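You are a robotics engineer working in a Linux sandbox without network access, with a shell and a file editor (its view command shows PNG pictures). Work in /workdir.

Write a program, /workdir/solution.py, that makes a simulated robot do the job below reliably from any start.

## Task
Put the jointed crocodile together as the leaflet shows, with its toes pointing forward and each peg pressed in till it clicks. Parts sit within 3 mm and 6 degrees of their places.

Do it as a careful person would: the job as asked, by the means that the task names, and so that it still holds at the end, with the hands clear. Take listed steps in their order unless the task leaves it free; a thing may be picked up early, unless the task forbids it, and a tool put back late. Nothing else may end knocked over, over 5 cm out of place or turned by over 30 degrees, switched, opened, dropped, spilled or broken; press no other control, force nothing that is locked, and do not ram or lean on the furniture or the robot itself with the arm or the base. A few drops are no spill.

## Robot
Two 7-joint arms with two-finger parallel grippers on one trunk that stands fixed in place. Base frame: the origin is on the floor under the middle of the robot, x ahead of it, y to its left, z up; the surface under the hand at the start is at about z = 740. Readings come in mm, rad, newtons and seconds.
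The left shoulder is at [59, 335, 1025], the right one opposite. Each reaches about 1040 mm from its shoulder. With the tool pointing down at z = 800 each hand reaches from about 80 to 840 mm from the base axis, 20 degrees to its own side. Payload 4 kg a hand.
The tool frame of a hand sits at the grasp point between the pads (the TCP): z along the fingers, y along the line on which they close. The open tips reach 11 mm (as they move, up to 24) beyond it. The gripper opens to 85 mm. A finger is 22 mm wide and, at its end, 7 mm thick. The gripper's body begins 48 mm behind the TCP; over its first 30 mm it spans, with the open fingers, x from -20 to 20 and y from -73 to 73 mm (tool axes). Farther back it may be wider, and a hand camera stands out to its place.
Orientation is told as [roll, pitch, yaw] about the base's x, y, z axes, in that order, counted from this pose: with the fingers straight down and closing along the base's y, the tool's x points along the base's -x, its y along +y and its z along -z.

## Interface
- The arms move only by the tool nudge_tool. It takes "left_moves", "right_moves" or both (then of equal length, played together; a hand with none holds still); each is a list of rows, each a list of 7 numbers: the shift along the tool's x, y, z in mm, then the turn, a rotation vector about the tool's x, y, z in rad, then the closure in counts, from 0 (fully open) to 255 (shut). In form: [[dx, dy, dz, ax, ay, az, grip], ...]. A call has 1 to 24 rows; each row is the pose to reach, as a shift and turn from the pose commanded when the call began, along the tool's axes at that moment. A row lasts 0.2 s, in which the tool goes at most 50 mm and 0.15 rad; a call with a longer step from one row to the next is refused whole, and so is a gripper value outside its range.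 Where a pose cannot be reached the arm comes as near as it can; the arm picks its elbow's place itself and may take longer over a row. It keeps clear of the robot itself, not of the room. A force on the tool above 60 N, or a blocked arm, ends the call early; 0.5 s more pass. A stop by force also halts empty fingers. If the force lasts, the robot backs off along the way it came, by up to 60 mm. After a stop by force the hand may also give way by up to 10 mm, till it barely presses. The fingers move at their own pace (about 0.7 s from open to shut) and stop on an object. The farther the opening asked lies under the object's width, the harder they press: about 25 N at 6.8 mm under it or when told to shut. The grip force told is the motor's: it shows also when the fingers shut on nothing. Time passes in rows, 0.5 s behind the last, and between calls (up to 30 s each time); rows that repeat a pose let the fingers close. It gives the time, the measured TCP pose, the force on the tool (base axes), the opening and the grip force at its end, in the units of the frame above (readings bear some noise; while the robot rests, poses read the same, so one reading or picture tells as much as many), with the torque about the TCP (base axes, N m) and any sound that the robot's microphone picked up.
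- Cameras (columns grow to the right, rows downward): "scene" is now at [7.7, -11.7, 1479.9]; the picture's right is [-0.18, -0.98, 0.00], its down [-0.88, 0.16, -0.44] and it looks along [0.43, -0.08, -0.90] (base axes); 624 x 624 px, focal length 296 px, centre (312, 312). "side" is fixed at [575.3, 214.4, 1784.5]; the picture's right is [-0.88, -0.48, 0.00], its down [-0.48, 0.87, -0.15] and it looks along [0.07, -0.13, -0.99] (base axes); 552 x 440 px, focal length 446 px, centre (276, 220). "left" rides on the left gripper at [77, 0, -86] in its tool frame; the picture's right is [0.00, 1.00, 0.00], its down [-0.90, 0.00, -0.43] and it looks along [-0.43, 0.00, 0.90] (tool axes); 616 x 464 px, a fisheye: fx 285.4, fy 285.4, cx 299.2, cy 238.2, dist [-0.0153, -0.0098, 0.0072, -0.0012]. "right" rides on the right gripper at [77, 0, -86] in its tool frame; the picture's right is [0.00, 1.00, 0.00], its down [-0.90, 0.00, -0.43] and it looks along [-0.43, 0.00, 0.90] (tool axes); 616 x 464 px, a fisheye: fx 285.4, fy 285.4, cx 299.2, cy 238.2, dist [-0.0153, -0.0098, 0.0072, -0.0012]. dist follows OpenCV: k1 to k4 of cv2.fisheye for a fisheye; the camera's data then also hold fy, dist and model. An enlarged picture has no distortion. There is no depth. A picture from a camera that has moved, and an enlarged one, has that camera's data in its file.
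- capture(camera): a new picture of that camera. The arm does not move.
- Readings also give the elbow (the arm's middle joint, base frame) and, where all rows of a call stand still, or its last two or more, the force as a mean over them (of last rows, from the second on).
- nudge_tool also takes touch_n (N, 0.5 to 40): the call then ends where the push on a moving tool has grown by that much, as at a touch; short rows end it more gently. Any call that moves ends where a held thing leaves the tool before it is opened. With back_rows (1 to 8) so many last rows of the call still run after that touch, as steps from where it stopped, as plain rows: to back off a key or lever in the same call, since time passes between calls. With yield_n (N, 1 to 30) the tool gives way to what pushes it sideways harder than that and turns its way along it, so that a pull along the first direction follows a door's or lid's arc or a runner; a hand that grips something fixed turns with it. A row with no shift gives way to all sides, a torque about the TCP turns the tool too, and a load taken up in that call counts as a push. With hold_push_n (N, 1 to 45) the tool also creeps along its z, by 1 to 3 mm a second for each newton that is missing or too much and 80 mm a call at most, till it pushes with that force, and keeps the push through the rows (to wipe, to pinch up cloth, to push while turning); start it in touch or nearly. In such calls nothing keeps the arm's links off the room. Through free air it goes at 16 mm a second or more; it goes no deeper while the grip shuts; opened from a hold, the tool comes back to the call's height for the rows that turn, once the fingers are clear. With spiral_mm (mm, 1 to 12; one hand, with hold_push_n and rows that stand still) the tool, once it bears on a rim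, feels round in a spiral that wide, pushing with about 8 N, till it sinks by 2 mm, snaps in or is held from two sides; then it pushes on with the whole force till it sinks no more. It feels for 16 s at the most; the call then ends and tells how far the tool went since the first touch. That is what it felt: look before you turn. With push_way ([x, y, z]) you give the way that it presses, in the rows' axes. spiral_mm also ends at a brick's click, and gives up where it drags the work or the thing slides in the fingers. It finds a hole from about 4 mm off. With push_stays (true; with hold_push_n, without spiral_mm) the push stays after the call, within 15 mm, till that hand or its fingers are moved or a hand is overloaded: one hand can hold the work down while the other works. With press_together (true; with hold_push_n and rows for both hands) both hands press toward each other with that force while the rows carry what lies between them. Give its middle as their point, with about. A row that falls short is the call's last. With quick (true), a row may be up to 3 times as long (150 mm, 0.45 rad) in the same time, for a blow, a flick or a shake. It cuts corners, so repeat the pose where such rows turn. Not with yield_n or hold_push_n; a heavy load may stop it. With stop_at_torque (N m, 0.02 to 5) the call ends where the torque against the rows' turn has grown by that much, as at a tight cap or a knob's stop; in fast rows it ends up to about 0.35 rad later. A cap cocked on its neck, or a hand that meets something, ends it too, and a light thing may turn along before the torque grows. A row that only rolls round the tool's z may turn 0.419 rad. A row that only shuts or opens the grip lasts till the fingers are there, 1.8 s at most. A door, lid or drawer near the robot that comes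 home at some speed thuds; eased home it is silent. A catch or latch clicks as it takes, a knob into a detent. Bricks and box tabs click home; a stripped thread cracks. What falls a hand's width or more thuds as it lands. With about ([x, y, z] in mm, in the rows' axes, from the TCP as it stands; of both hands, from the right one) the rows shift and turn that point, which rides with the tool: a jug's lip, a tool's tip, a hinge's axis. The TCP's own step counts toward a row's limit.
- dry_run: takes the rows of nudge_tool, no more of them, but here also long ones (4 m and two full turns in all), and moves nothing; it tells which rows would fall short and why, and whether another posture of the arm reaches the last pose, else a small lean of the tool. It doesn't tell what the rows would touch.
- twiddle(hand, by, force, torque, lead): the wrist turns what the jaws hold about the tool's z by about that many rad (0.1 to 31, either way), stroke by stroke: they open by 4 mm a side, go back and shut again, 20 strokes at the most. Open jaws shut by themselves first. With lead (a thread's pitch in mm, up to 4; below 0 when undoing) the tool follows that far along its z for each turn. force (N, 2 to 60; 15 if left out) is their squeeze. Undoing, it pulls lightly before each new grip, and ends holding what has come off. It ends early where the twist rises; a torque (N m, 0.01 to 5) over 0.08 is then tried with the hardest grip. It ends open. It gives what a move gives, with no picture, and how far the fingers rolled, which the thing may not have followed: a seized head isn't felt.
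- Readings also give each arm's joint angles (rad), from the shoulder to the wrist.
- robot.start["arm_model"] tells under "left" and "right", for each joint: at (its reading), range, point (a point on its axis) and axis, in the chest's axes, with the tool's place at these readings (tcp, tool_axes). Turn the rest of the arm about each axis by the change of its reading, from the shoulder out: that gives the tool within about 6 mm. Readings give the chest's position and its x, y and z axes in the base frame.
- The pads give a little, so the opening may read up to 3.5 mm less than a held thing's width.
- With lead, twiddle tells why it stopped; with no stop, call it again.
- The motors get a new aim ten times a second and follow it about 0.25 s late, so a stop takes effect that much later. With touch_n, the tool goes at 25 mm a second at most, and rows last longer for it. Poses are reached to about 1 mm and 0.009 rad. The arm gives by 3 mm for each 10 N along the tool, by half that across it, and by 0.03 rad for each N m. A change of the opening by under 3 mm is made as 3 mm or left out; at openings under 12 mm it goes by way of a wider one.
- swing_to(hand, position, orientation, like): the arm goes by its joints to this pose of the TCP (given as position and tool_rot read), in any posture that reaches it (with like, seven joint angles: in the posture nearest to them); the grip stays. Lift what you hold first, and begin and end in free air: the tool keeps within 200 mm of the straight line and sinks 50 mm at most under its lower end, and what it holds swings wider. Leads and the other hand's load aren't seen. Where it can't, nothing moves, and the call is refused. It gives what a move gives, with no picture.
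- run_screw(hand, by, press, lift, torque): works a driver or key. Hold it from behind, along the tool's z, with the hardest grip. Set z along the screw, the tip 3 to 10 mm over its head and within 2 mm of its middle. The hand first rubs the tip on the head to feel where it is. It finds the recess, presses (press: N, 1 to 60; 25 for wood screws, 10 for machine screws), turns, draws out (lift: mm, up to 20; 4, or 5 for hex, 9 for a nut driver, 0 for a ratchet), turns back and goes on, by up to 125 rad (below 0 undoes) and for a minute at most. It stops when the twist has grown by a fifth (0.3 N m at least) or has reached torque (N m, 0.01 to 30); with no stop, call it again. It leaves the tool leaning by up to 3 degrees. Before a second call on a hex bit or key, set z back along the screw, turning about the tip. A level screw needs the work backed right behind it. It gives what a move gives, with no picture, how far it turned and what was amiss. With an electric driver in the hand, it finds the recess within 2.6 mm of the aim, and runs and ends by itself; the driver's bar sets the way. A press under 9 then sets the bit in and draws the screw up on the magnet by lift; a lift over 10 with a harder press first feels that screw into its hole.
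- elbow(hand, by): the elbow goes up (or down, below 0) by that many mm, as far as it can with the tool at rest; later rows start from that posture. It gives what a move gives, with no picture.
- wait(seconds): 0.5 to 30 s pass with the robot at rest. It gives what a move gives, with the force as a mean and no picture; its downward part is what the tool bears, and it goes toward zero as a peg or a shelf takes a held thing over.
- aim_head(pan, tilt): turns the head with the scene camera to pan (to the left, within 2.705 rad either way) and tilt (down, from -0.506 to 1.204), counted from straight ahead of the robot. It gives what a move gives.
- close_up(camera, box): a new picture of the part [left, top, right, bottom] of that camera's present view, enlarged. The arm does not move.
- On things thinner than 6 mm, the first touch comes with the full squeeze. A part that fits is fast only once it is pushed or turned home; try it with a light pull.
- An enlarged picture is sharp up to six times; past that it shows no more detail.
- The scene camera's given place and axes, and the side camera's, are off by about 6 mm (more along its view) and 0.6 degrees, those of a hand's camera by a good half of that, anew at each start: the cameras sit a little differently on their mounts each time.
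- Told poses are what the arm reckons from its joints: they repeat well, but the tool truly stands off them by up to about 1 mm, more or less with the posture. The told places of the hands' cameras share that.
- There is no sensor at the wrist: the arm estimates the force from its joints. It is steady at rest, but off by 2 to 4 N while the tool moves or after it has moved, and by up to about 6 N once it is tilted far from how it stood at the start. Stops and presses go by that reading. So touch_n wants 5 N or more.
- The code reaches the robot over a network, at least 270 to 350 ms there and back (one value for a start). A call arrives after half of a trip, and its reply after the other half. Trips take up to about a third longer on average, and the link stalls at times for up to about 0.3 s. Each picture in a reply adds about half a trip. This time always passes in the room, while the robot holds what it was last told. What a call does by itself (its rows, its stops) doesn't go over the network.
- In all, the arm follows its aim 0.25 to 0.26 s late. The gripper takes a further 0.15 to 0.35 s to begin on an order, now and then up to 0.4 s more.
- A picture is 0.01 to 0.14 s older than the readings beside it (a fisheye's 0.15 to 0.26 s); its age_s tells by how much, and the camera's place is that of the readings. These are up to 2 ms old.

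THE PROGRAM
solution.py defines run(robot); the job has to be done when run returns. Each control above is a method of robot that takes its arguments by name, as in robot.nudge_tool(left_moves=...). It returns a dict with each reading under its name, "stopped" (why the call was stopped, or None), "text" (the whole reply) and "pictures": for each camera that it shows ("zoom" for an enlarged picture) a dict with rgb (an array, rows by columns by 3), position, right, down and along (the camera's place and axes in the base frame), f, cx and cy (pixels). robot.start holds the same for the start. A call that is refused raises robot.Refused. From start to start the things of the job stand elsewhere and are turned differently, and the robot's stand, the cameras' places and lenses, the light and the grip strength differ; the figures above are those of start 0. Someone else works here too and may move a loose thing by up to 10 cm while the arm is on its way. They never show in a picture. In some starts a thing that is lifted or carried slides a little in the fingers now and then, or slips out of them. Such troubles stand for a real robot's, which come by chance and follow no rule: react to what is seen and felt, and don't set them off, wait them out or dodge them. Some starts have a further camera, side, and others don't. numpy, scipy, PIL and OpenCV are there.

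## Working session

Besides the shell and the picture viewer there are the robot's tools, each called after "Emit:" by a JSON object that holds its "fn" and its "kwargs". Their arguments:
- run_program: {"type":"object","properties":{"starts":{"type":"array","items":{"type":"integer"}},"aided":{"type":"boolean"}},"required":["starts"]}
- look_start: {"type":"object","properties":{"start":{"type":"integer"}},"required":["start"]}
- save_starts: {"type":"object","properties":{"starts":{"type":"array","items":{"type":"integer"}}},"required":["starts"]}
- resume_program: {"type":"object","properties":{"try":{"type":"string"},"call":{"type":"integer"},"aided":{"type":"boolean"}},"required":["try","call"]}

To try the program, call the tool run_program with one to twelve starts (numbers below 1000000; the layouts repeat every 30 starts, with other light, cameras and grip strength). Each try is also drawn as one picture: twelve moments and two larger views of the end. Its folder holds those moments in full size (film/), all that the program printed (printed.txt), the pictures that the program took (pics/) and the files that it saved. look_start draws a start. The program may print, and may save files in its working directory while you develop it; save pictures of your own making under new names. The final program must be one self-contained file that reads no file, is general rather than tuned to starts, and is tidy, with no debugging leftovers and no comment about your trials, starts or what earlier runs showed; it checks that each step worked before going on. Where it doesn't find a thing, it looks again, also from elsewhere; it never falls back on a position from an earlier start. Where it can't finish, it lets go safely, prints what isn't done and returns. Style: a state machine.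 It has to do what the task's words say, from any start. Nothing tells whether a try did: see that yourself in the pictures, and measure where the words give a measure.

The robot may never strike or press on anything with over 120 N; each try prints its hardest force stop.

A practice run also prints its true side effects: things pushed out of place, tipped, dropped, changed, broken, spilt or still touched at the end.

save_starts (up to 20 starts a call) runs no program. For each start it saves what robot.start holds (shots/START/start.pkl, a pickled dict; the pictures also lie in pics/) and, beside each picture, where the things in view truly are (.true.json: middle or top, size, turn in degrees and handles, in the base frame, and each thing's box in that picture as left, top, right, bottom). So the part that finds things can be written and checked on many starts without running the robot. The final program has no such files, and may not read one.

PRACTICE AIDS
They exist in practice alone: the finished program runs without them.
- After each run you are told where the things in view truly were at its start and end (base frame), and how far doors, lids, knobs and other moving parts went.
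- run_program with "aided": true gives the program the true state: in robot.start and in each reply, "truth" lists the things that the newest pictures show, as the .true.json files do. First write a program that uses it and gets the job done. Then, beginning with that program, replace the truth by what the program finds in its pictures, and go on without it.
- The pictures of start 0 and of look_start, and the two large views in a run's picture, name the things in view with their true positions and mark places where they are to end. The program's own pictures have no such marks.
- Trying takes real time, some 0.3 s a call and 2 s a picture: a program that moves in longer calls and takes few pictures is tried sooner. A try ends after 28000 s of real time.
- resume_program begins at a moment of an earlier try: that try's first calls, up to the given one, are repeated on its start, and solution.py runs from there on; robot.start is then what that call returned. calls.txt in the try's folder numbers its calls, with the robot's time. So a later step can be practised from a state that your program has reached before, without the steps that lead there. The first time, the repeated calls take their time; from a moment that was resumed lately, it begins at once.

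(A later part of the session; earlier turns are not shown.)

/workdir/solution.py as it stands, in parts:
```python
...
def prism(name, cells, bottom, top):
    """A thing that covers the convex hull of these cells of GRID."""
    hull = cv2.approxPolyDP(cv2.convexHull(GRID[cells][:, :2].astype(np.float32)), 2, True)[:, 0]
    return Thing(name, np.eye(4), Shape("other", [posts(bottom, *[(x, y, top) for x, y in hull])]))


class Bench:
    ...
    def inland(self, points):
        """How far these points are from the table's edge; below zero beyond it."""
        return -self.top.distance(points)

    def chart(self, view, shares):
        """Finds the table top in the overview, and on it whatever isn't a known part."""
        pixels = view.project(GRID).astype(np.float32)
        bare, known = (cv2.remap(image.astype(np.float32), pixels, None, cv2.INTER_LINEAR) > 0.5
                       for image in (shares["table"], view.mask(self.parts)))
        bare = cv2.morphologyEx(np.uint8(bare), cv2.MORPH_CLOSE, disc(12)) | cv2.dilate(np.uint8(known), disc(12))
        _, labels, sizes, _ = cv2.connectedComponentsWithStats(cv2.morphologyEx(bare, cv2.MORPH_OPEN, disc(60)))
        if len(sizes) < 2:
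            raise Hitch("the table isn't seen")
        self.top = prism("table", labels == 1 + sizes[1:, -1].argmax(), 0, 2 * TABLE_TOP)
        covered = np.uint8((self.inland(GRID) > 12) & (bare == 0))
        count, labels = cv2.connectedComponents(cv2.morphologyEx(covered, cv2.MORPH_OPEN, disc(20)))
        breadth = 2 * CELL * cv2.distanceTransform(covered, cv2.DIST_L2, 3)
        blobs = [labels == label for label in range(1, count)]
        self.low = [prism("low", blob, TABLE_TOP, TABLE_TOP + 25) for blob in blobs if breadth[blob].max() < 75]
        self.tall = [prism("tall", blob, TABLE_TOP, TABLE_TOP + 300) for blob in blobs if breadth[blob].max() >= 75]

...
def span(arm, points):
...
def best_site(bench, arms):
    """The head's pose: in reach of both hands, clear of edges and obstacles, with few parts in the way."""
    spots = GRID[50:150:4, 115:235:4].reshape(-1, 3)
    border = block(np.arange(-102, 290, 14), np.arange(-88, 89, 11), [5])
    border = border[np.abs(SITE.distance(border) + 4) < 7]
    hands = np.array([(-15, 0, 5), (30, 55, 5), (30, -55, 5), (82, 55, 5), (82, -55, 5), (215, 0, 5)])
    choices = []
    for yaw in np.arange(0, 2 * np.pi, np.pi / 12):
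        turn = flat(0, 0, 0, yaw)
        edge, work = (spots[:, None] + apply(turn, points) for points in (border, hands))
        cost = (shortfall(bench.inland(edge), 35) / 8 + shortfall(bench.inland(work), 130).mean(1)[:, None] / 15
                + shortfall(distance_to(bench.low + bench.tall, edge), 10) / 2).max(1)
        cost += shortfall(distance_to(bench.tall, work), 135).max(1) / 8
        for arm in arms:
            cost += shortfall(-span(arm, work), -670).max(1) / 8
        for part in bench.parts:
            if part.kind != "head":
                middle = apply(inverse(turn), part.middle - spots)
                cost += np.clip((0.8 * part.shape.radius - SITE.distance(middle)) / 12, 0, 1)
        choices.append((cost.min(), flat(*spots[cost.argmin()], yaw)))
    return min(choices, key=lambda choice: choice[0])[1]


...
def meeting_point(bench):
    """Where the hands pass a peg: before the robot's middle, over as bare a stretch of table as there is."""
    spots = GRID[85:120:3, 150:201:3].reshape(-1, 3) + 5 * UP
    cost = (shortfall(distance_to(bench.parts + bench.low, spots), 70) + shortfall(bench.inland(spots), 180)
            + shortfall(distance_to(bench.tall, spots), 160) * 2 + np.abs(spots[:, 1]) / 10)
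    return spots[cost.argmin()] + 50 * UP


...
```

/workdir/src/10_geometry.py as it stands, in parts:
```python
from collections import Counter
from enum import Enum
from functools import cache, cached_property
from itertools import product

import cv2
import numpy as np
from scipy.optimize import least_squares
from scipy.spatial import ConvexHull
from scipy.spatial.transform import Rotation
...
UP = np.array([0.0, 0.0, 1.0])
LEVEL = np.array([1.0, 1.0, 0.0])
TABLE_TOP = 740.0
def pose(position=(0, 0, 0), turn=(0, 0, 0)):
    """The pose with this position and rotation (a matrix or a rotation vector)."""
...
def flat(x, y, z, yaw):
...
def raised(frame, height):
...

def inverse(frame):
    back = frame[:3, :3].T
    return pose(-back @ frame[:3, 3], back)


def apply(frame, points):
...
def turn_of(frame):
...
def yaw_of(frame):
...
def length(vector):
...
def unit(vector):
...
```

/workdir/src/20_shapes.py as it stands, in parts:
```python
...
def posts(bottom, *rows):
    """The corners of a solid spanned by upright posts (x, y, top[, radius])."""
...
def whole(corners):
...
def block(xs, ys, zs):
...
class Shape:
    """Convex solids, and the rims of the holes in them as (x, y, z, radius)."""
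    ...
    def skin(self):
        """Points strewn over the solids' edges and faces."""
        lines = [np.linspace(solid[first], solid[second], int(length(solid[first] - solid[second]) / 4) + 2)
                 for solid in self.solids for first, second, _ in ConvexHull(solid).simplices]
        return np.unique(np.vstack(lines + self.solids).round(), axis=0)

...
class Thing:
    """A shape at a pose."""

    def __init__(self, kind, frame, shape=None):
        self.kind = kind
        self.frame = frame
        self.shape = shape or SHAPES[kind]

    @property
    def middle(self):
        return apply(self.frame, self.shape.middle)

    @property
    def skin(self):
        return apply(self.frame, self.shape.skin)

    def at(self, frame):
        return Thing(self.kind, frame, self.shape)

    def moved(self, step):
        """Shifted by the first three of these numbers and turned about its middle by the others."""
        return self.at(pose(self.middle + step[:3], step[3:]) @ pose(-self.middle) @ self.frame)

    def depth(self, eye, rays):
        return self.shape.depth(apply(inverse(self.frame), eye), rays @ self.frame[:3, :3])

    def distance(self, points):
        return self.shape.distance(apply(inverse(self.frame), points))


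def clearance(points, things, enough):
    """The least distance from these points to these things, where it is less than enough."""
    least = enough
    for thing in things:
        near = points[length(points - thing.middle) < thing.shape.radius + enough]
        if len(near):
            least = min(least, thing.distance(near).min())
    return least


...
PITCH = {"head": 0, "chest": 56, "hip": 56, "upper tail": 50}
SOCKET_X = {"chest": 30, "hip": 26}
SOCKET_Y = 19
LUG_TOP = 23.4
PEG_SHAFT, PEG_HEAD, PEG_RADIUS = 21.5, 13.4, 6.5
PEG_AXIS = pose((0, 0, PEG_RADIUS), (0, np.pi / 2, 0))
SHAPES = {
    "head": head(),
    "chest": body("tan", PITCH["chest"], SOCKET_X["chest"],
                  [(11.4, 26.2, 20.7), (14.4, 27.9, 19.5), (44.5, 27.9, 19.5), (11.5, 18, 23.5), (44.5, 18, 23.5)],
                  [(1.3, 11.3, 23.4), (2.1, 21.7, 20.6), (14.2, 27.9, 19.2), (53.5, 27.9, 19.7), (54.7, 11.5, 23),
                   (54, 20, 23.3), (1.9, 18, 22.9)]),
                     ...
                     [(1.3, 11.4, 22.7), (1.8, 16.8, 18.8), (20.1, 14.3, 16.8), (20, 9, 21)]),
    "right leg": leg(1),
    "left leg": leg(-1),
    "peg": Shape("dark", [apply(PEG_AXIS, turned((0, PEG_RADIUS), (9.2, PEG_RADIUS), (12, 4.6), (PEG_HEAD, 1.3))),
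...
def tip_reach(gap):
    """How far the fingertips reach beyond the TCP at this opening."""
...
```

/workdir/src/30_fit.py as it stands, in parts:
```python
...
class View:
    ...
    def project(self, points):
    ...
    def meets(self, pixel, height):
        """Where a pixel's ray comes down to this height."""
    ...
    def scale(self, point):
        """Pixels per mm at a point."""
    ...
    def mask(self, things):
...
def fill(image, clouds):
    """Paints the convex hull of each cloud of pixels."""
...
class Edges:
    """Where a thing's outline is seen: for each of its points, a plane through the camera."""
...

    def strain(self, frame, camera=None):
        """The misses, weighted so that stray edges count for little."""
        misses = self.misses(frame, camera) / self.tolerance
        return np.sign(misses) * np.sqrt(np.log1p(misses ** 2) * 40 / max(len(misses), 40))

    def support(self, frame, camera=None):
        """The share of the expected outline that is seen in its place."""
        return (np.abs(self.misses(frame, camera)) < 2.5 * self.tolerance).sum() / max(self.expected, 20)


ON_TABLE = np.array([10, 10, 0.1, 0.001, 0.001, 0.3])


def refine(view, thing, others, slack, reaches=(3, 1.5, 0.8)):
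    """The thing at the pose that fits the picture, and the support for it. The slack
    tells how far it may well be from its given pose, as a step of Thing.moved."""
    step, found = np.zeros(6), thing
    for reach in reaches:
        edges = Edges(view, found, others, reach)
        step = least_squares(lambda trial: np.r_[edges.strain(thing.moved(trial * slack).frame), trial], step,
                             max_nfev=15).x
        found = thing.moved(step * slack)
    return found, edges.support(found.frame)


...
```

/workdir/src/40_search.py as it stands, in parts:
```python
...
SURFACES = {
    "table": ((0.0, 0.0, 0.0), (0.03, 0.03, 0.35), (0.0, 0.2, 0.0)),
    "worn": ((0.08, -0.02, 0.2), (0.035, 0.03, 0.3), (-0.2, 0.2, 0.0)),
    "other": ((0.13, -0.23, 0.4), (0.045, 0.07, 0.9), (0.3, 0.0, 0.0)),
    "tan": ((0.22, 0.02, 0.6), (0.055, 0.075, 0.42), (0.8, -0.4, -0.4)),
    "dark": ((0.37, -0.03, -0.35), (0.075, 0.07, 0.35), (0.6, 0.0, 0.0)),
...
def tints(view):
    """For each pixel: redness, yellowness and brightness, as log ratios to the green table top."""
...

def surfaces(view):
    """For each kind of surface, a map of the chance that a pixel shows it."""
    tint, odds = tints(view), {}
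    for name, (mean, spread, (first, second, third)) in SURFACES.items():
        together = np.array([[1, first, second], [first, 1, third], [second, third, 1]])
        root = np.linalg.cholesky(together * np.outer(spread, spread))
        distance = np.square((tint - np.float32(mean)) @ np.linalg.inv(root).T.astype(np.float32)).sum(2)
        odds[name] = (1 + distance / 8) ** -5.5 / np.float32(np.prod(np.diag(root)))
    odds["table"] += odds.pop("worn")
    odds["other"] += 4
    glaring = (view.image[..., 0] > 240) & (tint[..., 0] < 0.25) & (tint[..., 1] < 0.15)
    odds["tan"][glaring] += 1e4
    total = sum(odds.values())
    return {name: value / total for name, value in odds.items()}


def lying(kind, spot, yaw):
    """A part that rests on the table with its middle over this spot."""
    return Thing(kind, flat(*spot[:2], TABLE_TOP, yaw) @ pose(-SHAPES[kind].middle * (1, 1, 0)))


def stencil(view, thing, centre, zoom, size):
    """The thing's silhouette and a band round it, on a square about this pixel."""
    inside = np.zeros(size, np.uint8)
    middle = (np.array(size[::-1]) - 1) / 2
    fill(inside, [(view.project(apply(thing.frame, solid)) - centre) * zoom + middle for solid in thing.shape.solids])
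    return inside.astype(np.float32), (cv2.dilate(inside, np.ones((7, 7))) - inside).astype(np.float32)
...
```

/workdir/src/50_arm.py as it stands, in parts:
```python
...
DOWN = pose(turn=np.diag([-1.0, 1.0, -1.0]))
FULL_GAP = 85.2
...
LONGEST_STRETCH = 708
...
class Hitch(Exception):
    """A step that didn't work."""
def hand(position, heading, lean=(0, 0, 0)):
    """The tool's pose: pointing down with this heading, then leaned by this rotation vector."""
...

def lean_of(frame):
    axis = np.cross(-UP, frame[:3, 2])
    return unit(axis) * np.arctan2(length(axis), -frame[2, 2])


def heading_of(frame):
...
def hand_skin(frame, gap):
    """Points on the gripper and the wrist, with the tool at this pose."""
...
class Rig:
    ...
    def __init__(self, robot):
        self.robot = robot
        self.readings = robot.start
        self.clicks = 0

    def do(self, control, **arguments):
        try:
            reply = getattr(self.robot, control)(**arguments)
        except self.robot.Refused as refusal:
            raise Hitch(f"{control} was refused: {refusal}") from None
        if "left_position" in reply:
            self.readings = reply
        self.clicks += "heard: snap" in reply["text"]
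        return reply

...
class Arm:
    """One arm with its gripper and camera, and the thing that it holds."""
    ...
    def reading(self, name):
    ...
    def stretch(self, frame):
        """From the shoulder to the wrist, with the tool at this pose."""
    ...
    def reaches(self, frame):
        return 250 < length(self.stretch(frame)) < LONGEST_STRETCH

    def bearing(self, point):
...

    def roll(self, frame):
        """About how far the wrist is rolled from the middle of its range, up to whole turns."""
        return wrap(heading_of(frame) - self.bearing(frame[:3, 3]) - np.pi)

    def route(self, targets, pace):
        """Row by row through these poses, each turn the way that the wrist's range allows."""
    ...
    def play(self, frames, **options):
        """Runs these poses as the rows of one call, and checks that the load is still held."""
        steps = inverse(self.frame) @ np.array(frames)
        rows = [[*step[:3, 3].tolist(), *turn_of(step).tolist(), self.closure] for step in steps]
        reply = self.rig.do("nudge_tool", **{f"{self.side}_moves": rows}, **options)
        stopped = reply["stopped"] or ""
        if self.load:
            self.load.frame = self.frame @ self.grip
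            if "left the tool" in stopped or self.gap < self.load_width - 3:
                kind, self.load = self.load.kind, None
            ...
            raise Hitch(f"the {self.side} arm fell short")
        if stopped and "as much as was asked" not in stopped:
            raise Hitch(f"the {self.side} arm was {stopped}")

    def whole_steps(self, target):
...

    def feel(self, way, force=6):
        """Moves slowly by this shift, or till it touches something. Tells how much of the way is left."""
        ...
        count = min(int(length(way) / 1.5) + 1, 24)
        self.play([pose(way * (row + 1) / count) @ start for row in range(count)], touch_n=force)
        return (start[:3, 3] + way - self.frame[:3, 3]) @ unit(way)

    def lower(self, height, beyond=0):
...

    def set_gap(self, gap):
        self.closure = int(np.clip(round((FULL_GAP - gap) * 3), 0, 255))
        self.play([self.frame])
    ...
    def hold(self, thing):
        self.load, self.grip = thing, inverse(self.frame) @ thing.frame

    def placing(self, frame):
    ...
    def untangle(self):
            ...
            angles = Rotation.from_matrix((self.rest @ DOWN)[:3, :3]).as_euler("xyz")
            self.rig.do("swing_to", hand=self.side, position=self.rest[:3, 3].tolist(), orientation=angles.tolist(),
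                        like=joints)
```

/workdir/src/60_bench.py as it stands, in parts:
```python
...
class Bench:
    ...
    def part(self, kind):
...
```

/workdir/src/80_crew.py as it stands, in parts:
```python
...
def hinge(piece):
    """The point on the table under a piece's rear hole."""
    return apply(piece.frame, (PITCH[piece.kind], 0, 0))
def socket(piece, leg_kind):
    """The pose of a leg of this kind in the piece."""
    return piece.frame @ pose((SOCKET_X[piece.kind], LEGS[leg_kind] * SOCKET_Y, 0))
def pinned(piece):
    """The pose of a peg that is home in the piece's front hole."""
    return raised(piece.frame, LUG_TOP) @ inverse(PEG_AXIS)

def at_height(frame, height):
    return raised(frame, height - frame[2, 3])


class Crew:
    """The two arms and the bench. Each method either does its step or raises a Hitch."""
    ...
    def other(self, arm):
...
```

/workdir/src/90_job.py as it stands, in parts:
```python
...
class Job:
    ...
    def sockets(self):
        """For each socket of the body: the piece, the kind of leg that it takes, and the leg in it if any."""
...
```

```bash
cd /workdir && cp -r src data/src_v1
python3 - <<'EOF'
import re
def sub(path,old,new):
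    s=open(path).read(); assert s.count(old)==1,(path,old,s.count(old)); open(path,'w').write(s.replace(old,new))
g='src/10_geometry.py'
sub(g,'''from collections import Counter
from enum import Enum
from functools import cache, cached_property
from itertools import product

import cv2
import numpy as np
from scipy.optimize import least_squares
''','''"""Puts the jointed crocodile together: head, chest, hip, upper tail and tail tip, each
pinned with a peg, and then the four legs.

The parts are found with the head's camera and measured with the hands' cameras, by
fitting their known shapes to the pictures. The steps are the states of Job, at the end.
"""

from collections import Counter
from contextlib import suppress
from enum import Enum
from functools import cache, cached_property
from itertools import product

import cv2
import numpy as np
from scipy.optimize import least_squares
from scipy.sparse.csgraph import dijkstra
''')
sub(g,'''def inverse(frame):''','''def at_height(frame, height):
    return raised(frame, height - frame[2, 3])


def inverse(frame):''')
s=open(g).read().rstrip()+'''


def angle_between(first, second):
    return length(turn_of(inverse(first) @ second))


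def near(frame, place, distance, degrees):
    return length((frame - place)[:3, 3]) < distance and angle_between(frame, place) < np.radians(degrees)


def crossing(starts, points):
    """The point nearest to the lines from these starts through these points."""
    ways = unit(np.subtract(points, starts))
    across = np.eye(3) - ways[:, :, None] * ways[:, None, :]
    return np.linalg.lstsq(np.vstack(across), np.einsum("nij,nj->ni", across, starts).ravel(), rcond=None)[0]


'''
open(g,'w').write(s)

h='src/20_shapes.py'
sub(h,'''    def at(self, frame):''','''    @property
    def tilt(self):
        """The angle by which it is off its usual way of lying."""
        return np.arcsin(min(abs(self.frame[2, 0]), 1)) if self.kind == "peg" else np.arccos(np.clip(self.frame[2, 2], -1, 1))

    @property
    def upright(self):
        """Whether it lies on the table in its usual way."""
        return self.tilt < 0.12 and abs(self.middle[2] - self.shape.middle[2] - TABLE_TOP) < 3

    def at(self, frame):''')
sub(h,'''def clearance(points''','''def lying(kind, spot, yaw):
    """A part that lies upright on the table with its middle over this spot."""
    return Thing(kind, flat(*spot[:2], TABLE_TOP, yaw) @ pose(-SHAPES[kind].middle * LEVEL))


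def settled(part):
    return lying(part.kind, part.middle, yaw_of(part.frame)) if part.upright else part


def clearance(points''')
s=open(h).read().rstrip()+'\n\n\n'; open(h,'w').write(s)

f='src/30_fit.py'
sub(f,'''ON_TABLE = np.array([10, 10, 0.1, 0.001, 0.001, 0.3])


def refine(view, thing, others, slack, reaches=(3, 1.5, 0.8)):
    """The thing at the pose that fits the picture, and the support for it. The slack
    tells how far it may well be from its given pose, as a step of Thing.moved."""
    step, found = np.zeros(6), thing
    for reach in reaches:
        edges = Edges(view, found, others, reach)
        step = least_squares(lambda trial: np.r_[edges.strain(thing.moved(trial * slack).frame), trial], step,
                             max_nfev=15).x
        found = thing.moved(step * slack)
    return found, edges.support(found.frame)
''','''# How far a thing may well be from its given pose, as a step of Thing.moved.
ON_TABLE = np.array([10, 10, 0.1, 0.001, 0.001, 0.3])
LOOSE_FIT = np.array([3, 3, 5, 0.02, 0.02, 0.1])
ANY_WAY = np.array([10, 10, 10, 0.4, 0.4, 0.4])
IN_HAND = np.array([1.5, 1.5, 0.3, 0.003, 0.003, 0.05])
PEG_IN_HAND = np.array([1.5, 1.5, 1.5, 0.015, 0.015, 0.015])


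def refine(views, thing, others, slack, reaches=(4, 2, 0.8)):
    """The support for the pose that fits these views best, and the thing at that pose."""
    def strain(trial):
        frame = thing.moved(trial * slack).frame
        return np.concatenate([seen.strain(frame) for seen in edges] + [trial])

    step, found = np.zeros(6), thing
    for reach in reaches:
        edges = [Edges(view, found, others, reach) for view in views]
        step = least_squares(strain, step, max_nfev=15).x
        found = thing.moved(step * slack)
    return np.mean([seen.support(found.frame) for seen in edges]), found
''')
sub(f,'''    def strain(self, frame, camera=None):
        """The misses, weighted so that stray edges count for little."""
        misses = self.misses(frame, camera) / self.tolerance''','''    def strain(self, frame):
        """The misses, weighted so that stray edges count for little."""
        misses = self.misses(frame) / self.tolerance''')
sub(f,'''    def support(self, frame, camera=None):''','''    def support(self, frame):''')
sub(f,'''self.misses(frame, camera)) < 2.5''','''self.misses(frame)) < 2.5''')
s=open(f).read().rstrip()+'\n\n\n'; open(f,'w').write(s)
EOF
python3 - <<'EOF'
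s=open('/workdir/src/40_search.py').read()
head=s[:s.index('def surfaces(view):')]
open('/workdir/src/40_search.py','w').write(head+'''@lru_cache(maxsize=4)
def surfaces(view):
    """For each kind of surface, a map of the chance that a pixel shows it."""
    tint, odds = tints(view), {}
    for name, (mean, spread, (first, second, third)) in SURFACES.items():
        together = np.array([[1, first, second], [first, 1, third], [second, third, 1]])
        root = np.linalg.cholesky(together * np.outer(spread, spread))
        distance = np.square((tint - np.float32(mean)) @ np.linalg.inv(root).T.astype(np.float32)).sum(2)
        odds[name] = (1 + distance / 8) ** -5.5 / np.float32(np.prod(np.diag(root)))
    odds["table"] += odds.pop("worn")
    odds["other"] += 4
    glaring = (view.image[..., 0] > 240) & (tint[..., 0] < 0.25) & (tint[..., 1] < 0.15)
    odds["tan"][glaring] += 1e4
    total = sum(odds.values())
    return {name: value / total for name, value in odds.items()}


def blobs(view, kinds, known):
    """The spots where the view shows about as much of these kinds' wood as one of them has."""
    wood, radius = SHAPES[kinds[0]].wood, max(SHAPES[kind].radius for kind in kinds)
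    shown = np.uint8((surfaces(view)[wood] > 0.5) & ~view.mask(view.blockers + known))
    _, _, boxes, centres = cv2.connectedComponentsWithStats(cv2.morphologyEx(shown, cv2.MORPH_OPEN, np.ones((3, 3))))
    spots = [view.meets(centre, TABLE_TOP + 10) for centre in centres[1:]]
    return [spot for spot, area in zip(spots, boxes[1:, -1]) if 0.2 < area / (view.scale(spot) * radius) ** 2 < 6]


class Patch:
    """The wood of these kinds round a spot in a view, at one pixel to the mm."""

    def __init__(self, view, kinds, known, spot, reach):
        self.view, self.spot, self.centre, self.zoom = view, spot, view.project(spot), 1 / view.scale(spot)
        self.small = int(1.2 * max(SHAPES[kind].radius for kind in kinds) + 5)
        self.large = self.small + reach
        shares, hidden = surfaces(view), view.mask(view.blockers + known)
        own = shares[SHAPES[kinds[0]].wood]
        warp = np.c_[self.zoom * np.eye(2), self.large - self.zoom * self.centre]
        self.own, self.unfit = (cv2.warpAffine(np.where(hidden, 0.4, share).astype(np.float32), warp,
                                               (2 * self.large + 1,) * 2, borderValue=0.4)
                                for share in (own, own + 0.5 * shares["other"]))

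    def stencil(self, thing, radius):
        """Weights that take the mean over the thing's silhouette, and over a band round it."""
        inside = np.zeros((2 * radius + 1,) * 2, np.uint8)
        fill(inside, [(self.view.project(apply(thing.frame, solid)) - self.centre) * self.zoom + radius
                      for solid in thing.shape.solids])
        return (np.float32(mask / max(mask.sum(), 1)) for mask in (inside, cv2.dilate(inside, np.ones((7, 7))) - inside))

    def likeness(self, thing):
        inside, band = self.stencil(thing, self.large)
        return (self.own * inside).sum() - (self.unfit * band).sum()

    def match(self, thing):
        """The best likeness as a thing at the spot slides sideways, and the thing there."""
        inside, band = self.stencil(thing, self.small)
        likeness = cv2.matchTemplate(self.own, inside, cv2.TM_CCORR) - cv2.matchTemplate(self.unfit, band, cv2.TM_CCORR)
        _, best, _, corner = cv2.minMaxLoc(likeness)
        pixel = self.centre + (np.array(corner) + self.small - self.large) / self.zoom
        return best, thing.at(pose(self.view.meets(pixel, self.spot[2]) - self.spot) @ thing.frame)


def score_of(entry):
    return entry[0]


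def shortlist(guesses, count):
    """Of these pairs of a likeness and a thing, the best things that differ clearly."""
    chosen = []
    for likeness, guess in sorted(guesses, key=score_of, reverse=True):
        if likeness < 0.25 or len(chosen) == count:
            break
        if not any(old.kind == guess.kind and angle_between(old.frame, guess.frame) < 0.7 for old in chosen):
            chosen.append(guess)
    return chosen


def seek(view, thing, reach, turns=(0, 0.2, -0.2, 0.4, -0.4)):
    """The best likeness of a thing that may have slid this far and turned a little, and the thing there."""
    patch = Patch(view, [thing.kind], [], thing.middle, reach)
    return max((patch.match(thing.moved(np.r_[np.zeros(5), turn])) for turn in turns), key=score_of)


def recognize(view, kinds, known, spot):
    """The score of the upright part that explains a blob best, and that part."""
    patch = Patch(view, kinds, known, spot, 30)
    guesses = [patch.match(lying(kind, spot, yaw)) for kind in kinds for yaw in np.arange(30) * np.pi / 15]
    fits = [refine([view], guess, [], ON_TABLE, (4, 2, 1)) for guess in shortlist(guesses, 3)]
    return max([((patch.likeness(found) + support) / 2, found) for support, found in fits] + [(0, None)], key=score_of)


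@cache
def attitudes(kind):
    """Poses of a part about its middle, spread over all the ways that it may lie."""
    angles = [(roll, pitch, yaw) for pitch in np.linspace(-np.pi / 2, np.pi / 2, 9)
              for roll in np.linspace(0, 2 * np.pi, 1 if kind == "peg" else max(2 * round(8 * np.cos(pitch)), 1), False)
              for yaw in np.arange(24) * np.pi / 12]
    return [pose(turn=turn) @ pose(-SHAPES[kind].middle) for turn in Rotation.from_euler("xyz", angles).as_matrix()]


def study(views, kinds, others, spot):
    """Like recognize, but from several views, for a part that may lie any way up and on top of others."""
    known = [other for other in others if other.shape.wood == SHAPES[kinds[0]].wood]
    eyes = np.array([view.eye for view in views])
    centres = [min(blobs(view, kinds, known), key=lambda blob: length(blob - spot), default=spot) for view in views]
    middle = crossing(eyes, centres)
    if length(middle - spot) < 45 and middle[2] > TABLE_TOP:
        spot = middle
    patches = [Patch(view, kinds, known, spot, 18) for view in views]
    things = [Thing(kind, pose(spot) @ attitude) for kind in kinds for attitude in attitudes(kind)]
    guesses = []
    for thing in sorted(things, key=lambda thing: -patches[0].match(thing)[0])[:200]:
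        likenesses, places = zip(*(patch.match(thing) for patch in patches))
        thing.frame = pose(crossing(eyes, [place.middle for place in places]) - spot) @ thing.frame
        guesses.append((np.mean(likenesses), thing))
    scored = [(0, None)]
    for guess in shortlist(guesses, 8):
        support, found = refine(views, guess, others, ANY_WAY, (6, 4, 2, 1))
        if abs(found.skin[:, 2].min() - TABLE_TOP - 16) < 20:
            scored.append(((np.mean([patch.likeness(found) for patch in patches]) + support) / 2, settled(found)))
    return max(scored, key=score_of)


''')
EOF
sed -i 's/^from functools import cache, cached_property/from functools import cache, cached_property, lru_cache/' src/10_geometry.py; sed -n 1,30p tools/orb.py
```

```text
import sys,pickle; sys.path.insert(0,'/workdir/tools')
from base import *
D=pickle.load(open('/workdir/data/orbit.pkl','rb'))['views']; P2,A2=pickle.load(open('/workdir/data/cams.pkl','rb'))
for v,p,A in zip(D,P2,A2):
    v['img']=cv2.imdecode(v['pic']['rgb'],1)
    v['pic']['position']=p-[0,0,740.82 if v['h']=='right' else 739.88]
    for k,n in enumerate(('right','down','along')): v['pic'][n]=A[:,k]
NAMES=['chest','tail','rleg','lleg','peg','head','hip','upper']
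def toW(g,X):
    t=D[20*g]['t']; return X@Rz(np.radians(t['yaw'])).T+[t['centre'][0],t['centre'][1],0]
```

```bash
cd /workdir && python3 - <<'EOF'
def sub(path,old,new):
    s=open(path).read(); assert s.count(old)==1,(path,old,s.count(old)); open(path,'w').write(s.replace(old,new))
sub('src/20_shapes.py','''        return np.unique(np.vstack(lines + self.solids).round(), axis=0)''','''        points = np.vstack(self.solids + lines)
        return points[np.unique(points.round(), axis=0, return_index=True)[1]]''')
a='src/50_arm.py'
sub(a,'self.clicks = 0','self.clicked = False')
sub(a,'self.clicks += "heard','self.clicked |= "heard')
sub(a,'''def lean_of(frame):''','''def leaned(frame, angle):
    """The tool turned about the line on which its fingers close; above zero, its camera comes on top."""
    return frame @ pose(turn=(0, angle, 0))


def lean_of(frame):''')
sub(a,'''        return 250 < length(self.stretch(frame)) < LONGEST_STRETCH
''','''        stretch = self.stretch(frame)
        return 250 < length(stretch) < LONGEST_STRETCH and frame[:3, 2] @ unit(stretch * LEVEL) > -0.35
''')
sub(a,'''    def roll(self, frame):''','''    def span(self, points):
        return length((points - self.shoulder) * LEVEL)

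    def roll(self, frame):''')
sub(a,'''        """Runs these poses as the rows of one call, and checks that the load is still held."""''','''        """Runs these poses as the rows of one call, and checks that the load is still held. Tells whether it touched."""''')
sub(a,'''        if stopped and "as much as was asked" not in stopped:
            raise Hitch(f"the {self.side} arm was {stopped}")
''','''        touched = "as much as was asked" in stopped
        if stopped and not touched and "left the tool" not in stopped:
            raise Hitch(f"the {self.side} arm was {stopped}")
        return touched
''')
sub(a,'''    def feel(self, way, force=6):''','''    def shift(self, step):
        """Shifts the motors' aim, which is ahead of the tool while it presses on something."""
        self.play([pose(step * share) @ self.frame for share in (0.3, 0.6, 1, 1)])

    def feel(self, way, force=6):''')
sub(a,'''        self.play([pose(way * (row + 1) / count) @ start for row in range(count)], touch_n=force)
        return (start[:3, 3] + way - self.frame[:3, 3]) @ unit(way)
''','''        touched = self.play([pose(way * (row + 1) / count) @ start for row in range(count)], touch_n=force)
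        left = (start[:3, 3] + way - self.frame[:3, 3]) @ unit(way)
        if left > 1.5 and not touched:
            self.shift(-np.round(left * unit(way)))
        return left
''')
sub(a,'''    def set_gap(self, gap):''','''    def push(self, most):
        """Presses down, harder and harder up to this force or till just after a click, and keeps
        the yielding arm from straying sideways. Backs off and tells how low the TCP came."""
        start, idle = self.frame, self.reading("contact_force")
        lead, step = np.zeros(3), -3 * UP
        for _ in range(14):
            last = self.rig.clicked
            self.shift(step)
            lead += step
            force = self.reading("contact_force") - idle
            if last or force[2] > most:
                break
            stray = (self.frame - start)[:3, 3] - 0.4 * force
            down = -5 if force[2] < 30 else -3
            step = np.round(((lead - stray) * (lead[2] + down) / lead[2] - lead) * LEVEL) + down * UP
        lowest = self.frame[2, 3]
        self.shift(10 * UP - lead)
        return lowest

    def set_gap(self, gap):''')
sub(a,'''        self.load, self.grip = thing, inverse(self.frame) @ thing.frame
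''','''        """Notes how a thing sits in the hand."""
        self.load, self.grip = thing, inverse(self.frame) @ thing.frame
''')
sub(a,'''            self.rig.do("swing_to", hand=self.side, position=self.rest[:3, 3].tolist(), orientation=angles.tolist(),
                        like=joints)
''','''            with suppress(Hitch):
                self.rig.do("swing_to", hand=self.side, position=self.rest[:3, 3].tolist(),
                            orientation=angles.tolist(), like=joints)

''')
EOF
cat > src/60_bench.py <<'EOF'
# ---------------------------------------------------------------------------
# The table and what lies on it
# ---------------------------------------------------------------------------

PIECES = ["head", "chest", "hip", "upper tail", "tail tip"]
LEGS = {"right leg": 1, "left leg": -1}
KIT = Counter(PIECES + 2 * list(LEGS) + 4 * ["peg"])
TILES = [np.array([x, y, TABLE_TOP]) for x in (620, 370, 870) for y in (-120, 120, -360, 360)]
CELL = 4
GRID = np.array([[(x, y, TABLE_TOP) for y in range(-700, 700, CELL)] for x in range(100, 1200, CELL)])


def disc(diameter):
    return cv2.getStructuringElement(cv2.MORPH_ELLIPSE, (diameter // CELL | 1,) * 2)


def prism(name, cells, bottom, top):
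    """A thing that covers the convex hull of these cells of GRID."""
    hull = cv2.approxPolyDP(cv2.convexHull(GRID[cells][:, :2].astype(np.float32)), 2, True)[:, 0]
    return Thing(name, np.eye(4), Shape("other", [posts(bottom, *[(x, y, top) for x, y in hull])]))


def distance_to(things, points):
    """How far these points are from the things, as seen from above."""
    def cells(spots):
        return (spots - GRID[0, 0])[..., :2] / CELL

    taken = np.zeros(GRID.shape[:2], np.uint8)
    fill(taken, [cells(apply(thing.frame, solid))[:, ::-1] for thing in things for solid in thing.shape.solids])
    index = np.clip(cells(points).round().astype(int), 0, np.array(taken.shape) - 1)
    return CELL * np.minimum(cv2.distanceTransform(1 - taken, cv2.DIST_L2, 5), 1000)[index[..., 0], index[..., 1]]


def hinge(piece):
    """The point on the table under a piece's rear hole."""
    return apply(piece.frame, (PITCH[piece.kind], 0, 0))


def hole_offset(front, piece):
    return length((piece.frame[:3, 3] - hinge(front)) * LEVEL)


def socket(piece, leg_kind):
    """The pose of a leg of this kind in the piece."""
    return piece.frame @ pose((SOCKET_X[piece.kind], LEGS[leg_kind] * SOCKET_Y, 0))


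def pinned(piece):
    """The pose of a peg that is home in the piece's front hole."""
    return raised(piece.frame, LUG_TOP) @ inverse(PEG_AXIS)


class Crocodile:
    """The parts that have been put together: pieces and pegs from the head on, and legs by their sockets."""

    def __init__(self):
        self.pieces, self.pegs, self.legs = [], [], {}
        self.pegs_home = 0

    @property
    def parts(self):
        return self.pieces + self.pegs + list(self.legs.values())

    @property
    def awaits_peg(self):
        return len(self.pieces) > len(self.pegs) + 1

    def empty_sockets(self):
        return [place for place in product(self.pieces[1:3], LEGS) if place not in self.legs]

    def next_kinds(self):
        """The kinds of part that the leaflet's next step takes."""
        if self.awaits_peg:
            return ["peg"]
        return PIECES[len(self.pieces):][:1] or [kind for _, kind in self.empty_sockets()]

    def detach(self, part):
        """Counts a part as loose again. Tells whether it can be loose: it can't if a peg holds it."""
        if self.pegs and part in self.pieces[:len(self.pegs) + 1] + self.pegs[:self.pegs_home]:
            return False
        if part in self.pieces:
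            del self.pieces[self.pieces.index(part):]
        self.pegs = [peg for peg in self.pegs if peg is not part]
        self.legs = {place: leg for place, leg in self.legs.items() if leg is not part}
        return True

    def update(self):
        """Lets the pegs and legs follow their pieces."""
        for peg, piece in zip(self.pegs, self.pieces[1:]):
            peg.frame = pinned(piece)
        for place, leg in self.legs.items():
            leg.frame = socket(*place)

    def axis(self):
        """The head's pose if the pieces lay straight, on the line that is nearest to them."""
        points = np.array([point * LEVEL for piece in self.pieces for point in (piece.middle, piece.frame[:3, 3])])
        centre = points.mean(0)
        way = np.linalg.svd(points - centre)[2][0]
        way *= np.sign(way @ (centre - points[0]))
        x, y, _ = centre + way * (way @ (points[1] - centre))
        return flat(x, y, TABLE_TOP, np.arctan2(way[1], way[0]))

    def handles(self):
        """The snout, the pegs and the tail: where fingertips take each, and its width there."""
        pegs = [(apply(piece.frame, (0, 0, LUG_TOP + 3)), 2 * PEG_RADIUS) for piece in self.pieces[1:]]
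        return [(apply(self.pieces[0].frame, (-80, 0, 3)), 25), *pegs, (apply(self.pieces[-1].frame, (55, 0, 3)), 21)]

    def bend(self):
        """The largest angle between two pieces, in degrees."""
        return max(np.degrees(angle_between(one.frame, two.frame)) for one, two in product(self.pieces, repeat=2))

    def sway(self):
        """How far the pieces stray from the line of the head."""
        return max(abs(apply(inverse(self.pieces[0].frame), piece.middle)[1]) for piece in self.pieces)


class Bench:
    """The table top, the parts whose places on it are known, and all other things as low or tall blocks."""

    def __init__(self):
        self.parts = []
        self.crocodile = Crocodile()
        self.last_lost = TILES[0]
        self.overview = self.top = None
        self.low, self.tall = [], []

    def loose(self):
        return [part for part in self.parts if part not in self.crocodile.parts]

    def missing(self):
        return KIT - Counter(part.kind for part in self.parts)

    def forget(self, part):
        if self.crocodile.detach(part):
            self.parts.remove(part)
            self.last_lost = part.middle

    def around(self, point, reach):
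        """The parts that may be within reach of a point."""
        return [part for part in self.parts if length(part.middle - point) < part.shape.radius + reach]

    def beside(self, thing, room=25):
        return [part for part in self.around(thing.middle, thing.shape.radius + room) if part is not thing]

    def inland(self, points):
        """How far these points are from the table's edge; below zero beyond it."""
        return -self.top.distance(points)

    def tiles(self):
        return [spot for spot in TILES if self.inland(spot) > -150]

    def chart(self):
        """Finds the table top in the overview, and on it whatever isn't a known part."""
        pixels = self.overview.project(GRID).astype(np.float32)
        bare, known = (cv2.remap(image.astype(np.float32), pixels, None, cv2.INTER_LINEAR) > 0.5
                       for image in (surfaces(self.overview)["table"], self.overview.mask(self.parts)))
        bare = cv2.morphologyEx(np.uint8(bare), cv2.MORPH_CLOSE, disc(12)) | cv2.dilate(np.uint8(known), disc(20))
        _, labels, sizes, _ = cv2.connectedComponentsWithStats(cv2.morphologyEx(bare, cv2.MORPH_OPEN, disc(60)))
        if len(sizes) < 2:
            raise Hitch("the table isn't seen")
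        self.top = prism("table", labels == 1 + sizes[1:, -1].argmax(), 0, 2 * TABLE_TOP)
        covered = np.uint8((self.inland(GRID) > 12) & (bare == 0))
        count, labels = cv2.connectedComponents(cv2.morphologyEx(covered, cv2.MORPH_OPEN, disc(20)))
        breadth = 2 * CELL * cv2.distanceTransform(covered, cv2.DIST_L2, 3)
        things = [labels == label for label in range(1, count)]
        self.low = [prism("low", cells, TABLE_TOP, TABLE_TOP + 25) for cells in things if breadth[cells].max() < 75]
        self.tall = [prism("tall", cells, TABLE_TOP, TABLE_TOP + 300) for cells in things if breadth[cells].max() >= 75]

    def suspects(self, view, centre):
        """The spots in a view where a missing part may be, each with the missing kinds of its wood."""
        found = []
        for wood in sorted({SHAPES[kind].wood for kind in self.missing()}):
            kinds = [kind for kind in self.missing() if SHAPES[kind].wood == wood]
            spots = blobs(view, kinds, [part for part in self.parts if part.shape.wood == wood])
            found += [(spot, kinds) for spot in spots if length(spot - centre) < 170 and self.inland(spot) > -25]
        return sorted(found, key=lambda suspect: length(suspect[0] - centre))

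    def collect(self, view, centre):
        """Adds the missing parts that this view shows lying upright."""
        found = []
        for spot, kinds in self.suspects(view, centre):
            alike = [kind for kind in SHAPES if SHAPES[kind].wood == SHAPES[kinds[0]].wood]
            found.append(recognize(view, alike, self.parts, spot))
        for score, part in sorted(found, key=score_of, reverse=True):
            if score > 0.58 and part.kind in self.missing() and clearance(part.skin, self.parts, 1) > -4:
                self.parts.append(part)

    def in_place(self, part):
        """Whether the overview shows a part's wood where the part should be."""
        likeness, found = seek(self.overview, part, 10, [0])
        return likeness > 0.33 and length(found.middle - part.middle) < 5

    def measure(self, view, part, reach=30, least=0.5):
        """Fits a part to a view, seeking it within reach if need be. Tells whether it is there."""
        support, found = refine([view], settled(part), self.beside(part), ON_TABLE)
        if support < 0.7:
            _, guess = seek(view, settled(part), reach)
            support, found = max((support, found), refine([view], guess, self.beside(part), ON_TABLE), key=score_of)
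        if support > least:
            part.frame = found.frame
        return support > least


EOF
cat > src/70_plan.py <<'EOF'
# ---------------------------------------------------------------------------
# Choosing grasps, places and ways
# ---------------------------------------------------------------------------

CRUISE = 46
FINGER_ROOM = 10
LEANS = np.radians([0, 15, 30, 40, 50, 62, -18, -35])

# The grasp with which a part is put in its place: x, y and height of the point between
# the fingertips, the tool's heading in degrees, and the part's width there.
PLACING_GRASPS = {
    "head": (-15, 0, 5, 0, 46),
    "chest": (28, 0, 5, 0, 56),
    "hip": (22, 0, 5, 0, 56),
    "upper tail": (26, 0, 5, 0, 43),
    "tail tip": (34, 0, 4, 0, 28),
    "right leg": (-1.5, 35.5, 2, 69.4, 39),
    "left leg": (-1.5, -35.5, 2, -69.4, 39),
    "peg": (-14, 0, 2, 180, 6),
}

# The room that building takes, about the head's pose.
SITE = Shape("other", [whole(posts(-50, (-102, 22, 99), (-40, 50, 99), (215, 46, 99), (285, 16, 99))),
                       whole(posts(-50, (-12, 88, 99), (120, 88, 99)))])


class Grasp:
    """A way to hold a part: the tool's pose in the part's axes, the width between the pads, and a cost."""

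    def __init__(self, part, tips, width, effort=0):
        self.part, self.width, self.effort = part, width, effort
        self.local = inverse(part.frame) @ tips @ pose((0, 0, -tip_reach(width)))
        self.opening = min(width + FINGER_ROOM, FULL_GAP)

    @property
    def tool(self):
        return self.part.frame @ self.local


def placing_grasps(part):
    *spot, heading, width = PLACING_GRASPS[part.kind]
    return [Grasp(part, part.frame @ hand(spot, np.radians(heading)), width)] if part.upright else []


def righting(part, grip):
    """The least tilt that leaning the tool can give a part with this pose in the hand, and the tool's pose for it."""
    return min(((part.at(leaned(DOWN, lean) @ grip).tilt, leaned(DOWN, lean)) for lean in LEANS), key=score_of)


def pinch(points):
    """For a part's points in the fingertips' axes: its least and greatest y between the pads,
    and its slant, which tells how readily it would turn or be squeezed out."""
    outside = np.maximum(np.abs(points[:, 0]) - 11, points[:, 2])
    held, close = points[outside < 0], points[outside < 4, 1]
    if len(held) < 20:
        return 0, 0, np.inf
    low, high = held[:, 1].min(), held[:, 1].max()
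    one, two = held[held[:, 1] < low + 0.7, ::2], held[held[:, 1] > high - 0.7, ::2]
    apart = length(np.maximum(one.min(0) - two.max(0), two.min(0) - one.max(0)).clip(0))
    return low, high, max(apart / (high - low + 1), (low - close.min()) / 4, (close.max() - high) / 4)


def other_grasps(part):
    """All firm grasps with the fingers closing level. Those that let the part be set upright cost least."""
    skin, grasps = part.skin, []
    ways = product(np.arange(48) * np.pi / 24, LEANS, np.linspace(-0.6, 0.6, 7), (2,) if part.upright else (2, 10))
    for heading, lean, along, height in ways:
        height += skin[:, 2].min() + 11 * abs(np.sin(lean))
        tips = hand((*part.middle[:2], height), heading) @ pose((along * part.shape.radius + 8 * np.sin(lean), 0, 0))
        tips = leaned(tips, lean)
        low, high, slant = pinch(apply(inverse(tips), skin))
        if slant < 0.26 and 5 < high - low < 79:
            tilt, _ = righting(part, inverse(tips) @ part.frame)
            effort = 3 * abs(lean) + 8 * slant + 2 * abs(along) + (high - low) / 60 + 12 * tilt
            grasps.append(Grasp(part, tips @ pose((0, (low + high) / 2, 0)), high - low, effort))
    return grasps


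def crowding(bench, tool, gap):
    """A cost for how near the hand at this pose comes to things."""
    skin = hand_skin(tool, gap)
    beside, headroom = clearance(skin, bench.parts + bench.low, 4), clearance(skin, bench.tall, 30)
    grounded = skin[:, 2].min() < TABLE_TOP
    return 0.75 * (4 - beside) + 20 * (beside < -0.5) + (30 - headroom) / 5 + 100 * (headroom < 5 or grounded)


def best_grasp(bench, arms, grasps, tried=()):
    """The cheapest of these grasps, as its cost, the arm and the grasp. Like ones that were tried cost more."""
    best = (100, None, None)
    for grasp, arm in product(sorted(grasps, key=lambda grasp: grasp.effort), arms):
        tool = grasp.tool
        cost = grasp.effort + max(length(arm.stretch(tool)) - 500, 0) / 150
        if cost < best[0] and arm.reaches(tool) and arm.reaches(raised(tool, CRUISE)):
            cost += 3 * sum(near(tool, old, 20, 20) for old in tried) + crowding(bench, tool, grasp.opening)
            best = min(best, (cost, arm, grasp), key=score_of)
    return best


def shortfall(distances, wanted):
    return np.maximum(wanted - distances, 0)


def best_site(bench, arms):
    """The head's pose: in reach of both hands, clear of edges and obstacles, with few parts in the way."""
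    spots = GRID[50:150:4, 115:235:4].reshape(-1, 3)
    border = block(np.arange(-102, 290, 14), np.arange(-88, 89, 11), [5])
    border = border[np.abs(SITE.distance(border) + 4) < 7]
    hands = np.array([(-50, 0, 5), (30, 55, 5), (30, -55, 5), (82, 55, 5), (82, -55, 5), (215, 0, 5)])
    choices = []
    for yaw in np.arange(24) * np.pi / 12:
        turn = flat(0, 0, 0, yaw)
        edge, work = (spots[:, None] + apply(turn, points) for points in (border, hands))
        cost = (shortfall(bench.inland(edge), 35) / 8 + shortfall(distance_to(bench.low + bench.tall, edge), 10) / 2).max(1)
        cost += shortfall(bench.inland(work), 130).mean(1) / 15 + shortfall(distance_to(bench.tall, work), 135).max(1) / 8
        for arm in arms:
            cost += shortfall(-arm.span(work), -670).max(1) / 8
        for part in bench.parts:
            if part.kind != "head":
                middle = apply(inverse(turn), part.middle - spots)
                cost += np.clip((0.8 * part.shape.radius - SITE.distance(middle)) / 12, 0, 1)
        choices.append((cost.min(), flat(*spots[cost.argmin()], yaw)))
    return min(choices, key=score_of)[1]


def free_spot(bench, site, arm):
    """The tool's pose that sets the arm's load down off the site, as upright as can be, and easy to take again."""
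    part, radius = arm.load, arm.load.shape.radius
    spots = GRID[40:180:4, 60:290:4].reshape(-1, 3)
    costs = (length((spots - part.middle) * LEVEL) / 150 + shortfall(bench.inland(spots), radius + 65) / 5
             + shortfall(distance_to(bench.parts + bench.low, spots), radius + 32) / 6
             + shortfall(distance_to([Thing("site", site, SITE)], spots), radius + 12) / 2
             + shortfall(distance_to(bench.tall, spots), 140) / 8
             + shortfall(-arm.span(spots), -665) / 4 + shortfall(arm.span(spots), 380) / 20)
    _, stance = righting(part, arm.grip)
    best = (np.inf, None)
    for index, spin in product(np.argsort(costs)[:150:3], (0, 1, -1, 2, -2, 3)):
        cost = costs[index] + abs(spin) / 3
        if cost < best[0]:
            tool = flat(0, 0, 0, heading_of(arm.frame) + spin) @ stance
            load = part.at(tool @ arm.grip)
            lowest = min(load.skin[:, 2].min(), hand_skin(tool, arm.gap)[:, 2].min() - 1)
            tool = pose(spots[index] - (*load.middle[:2], lowest)) @ tool
            cost += crowding(bench, tool, arm.gap + FINGER_ROOM) + 50 * (not arm.reaches(tool))
            cost += min(best_grasp(bench, [arm], placing_grasps(part.at(tool @ arm.grip)))[0], 12) * load.tilt.__lt__(0.12)
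            best = min(best, (cost, tool), key=score_of)
    return best[1]


def detour(bench, arm, target):
    """Poses up to the target by which the load passes over bare table as far as it can."""
    spots = GRID[30:190:14, 40:310:14].reshape(-1, 3)
    spots = spots[(bench.inland(spots) > 50) & (np.abs(arm.span(spots) - 490) < 190)]
    spots = np.vstack([arm.frame[:3, 3], target[:3, 3], spots]) * LEVEL
    legs = spots[None] - spots[:, None]
    points = spots[:, None, None] + legs[:, :, None] * np.linspace(0.02, 0.98, 20)[:, None]
    room = np.minimum(distance_to(bench.parts + bench.low, points), bench.inland(points + UP) - 50)
    risk = np.clip((0.8 * arm.load.shape.radius + 25 - room) / 25, 0, 2) + shortfall(distance_to(bench.tall, points), 140) / 20
    _, before = dijkstra(length(legs) * (1 + 3 * risk.mean(2)) + 25, indices=1, return_predecessors=True)
    path = [0]
    while path[-1] != 1:
        path.append(before[path[-1]])
    way = np.cumsum(length(np.diff(spots[path], axis=0)))
    straight = arm.route([target], 5)
    frames = [straight[int(share * (len(straight) - 1))] for share in way[:-1] / max(way[-1], 1)]
    return [pose(spot - frame[:3, 3] * LEVEL) @ frame for spot, frame in zip(spots[path[1:]], frames)] + [target]


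def meeting_point(bench):
    """Where the hands pass a peg: before the robot's middle, over as bare a stretch of table as there is."""
    spots = GRID[85:120:3, 150:201:3].reshape(-1, 3)
    cost = (shortfall(distance_to(bench.parts + bench.low, spots), 70) + shortfall(bench.inland(spots), 180)
            + shortfall(distance_to(bench.tall, spots), 160) * 2 + np.abs(spots[:, 1]) / 10)
    return spots[cost.argmin()] + 55 * UP


def viewpoint(bench, arms, point, height, headings):
    """The cost, the arm and the tool's pose for a look at a point, from above or else aslant."""
    choices = []
    for arm, lean in product(arms, (0, 0.35, 0.7)):
        outward = np.cross(unit((point - arm.shoulder) * LEVEL), UP) * lean
        for heading in headings or arm.bearing(point) + np.pi + np.array([0, 1.5, -1.5, 3]):
            tool = hand((*point[:2], TABLE_TOP), heading, outward) @ pose((0, 0, -height / np.cos(lean)))
            cost = abs(arm.roll(tool)) / 3 + 8 * lean + arm.span(point) / 300 + arm.parked + 100 * (not arm.reaches(tool))
            choices.append((cost + crowding(bench, tool, FULL_GAP), arm, tool))
    return min(choices, key=score_of)


EOF
python3 - <<'EOF'
def sub(path,old,new):
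    s=open(path).read(); assert s.count(old)==1,(path,old,s.count(old)); open(path,'w').write(s.replace(old,new))
sub('/workdir/src/70_plan.py','''            cost += min(best_grasp(bench, [arm], placing_grasps(part.at(tool @ arm.grip)))[0], 12) * load.tilt.__lt__(0.12)
''','''            if again := placing_grasps(part.at(tool @ arm.grip)):
                cost += min(best_grasp(bench, [arm], again)[0], 12)
''')
EOF
```

```text
(no output)
```

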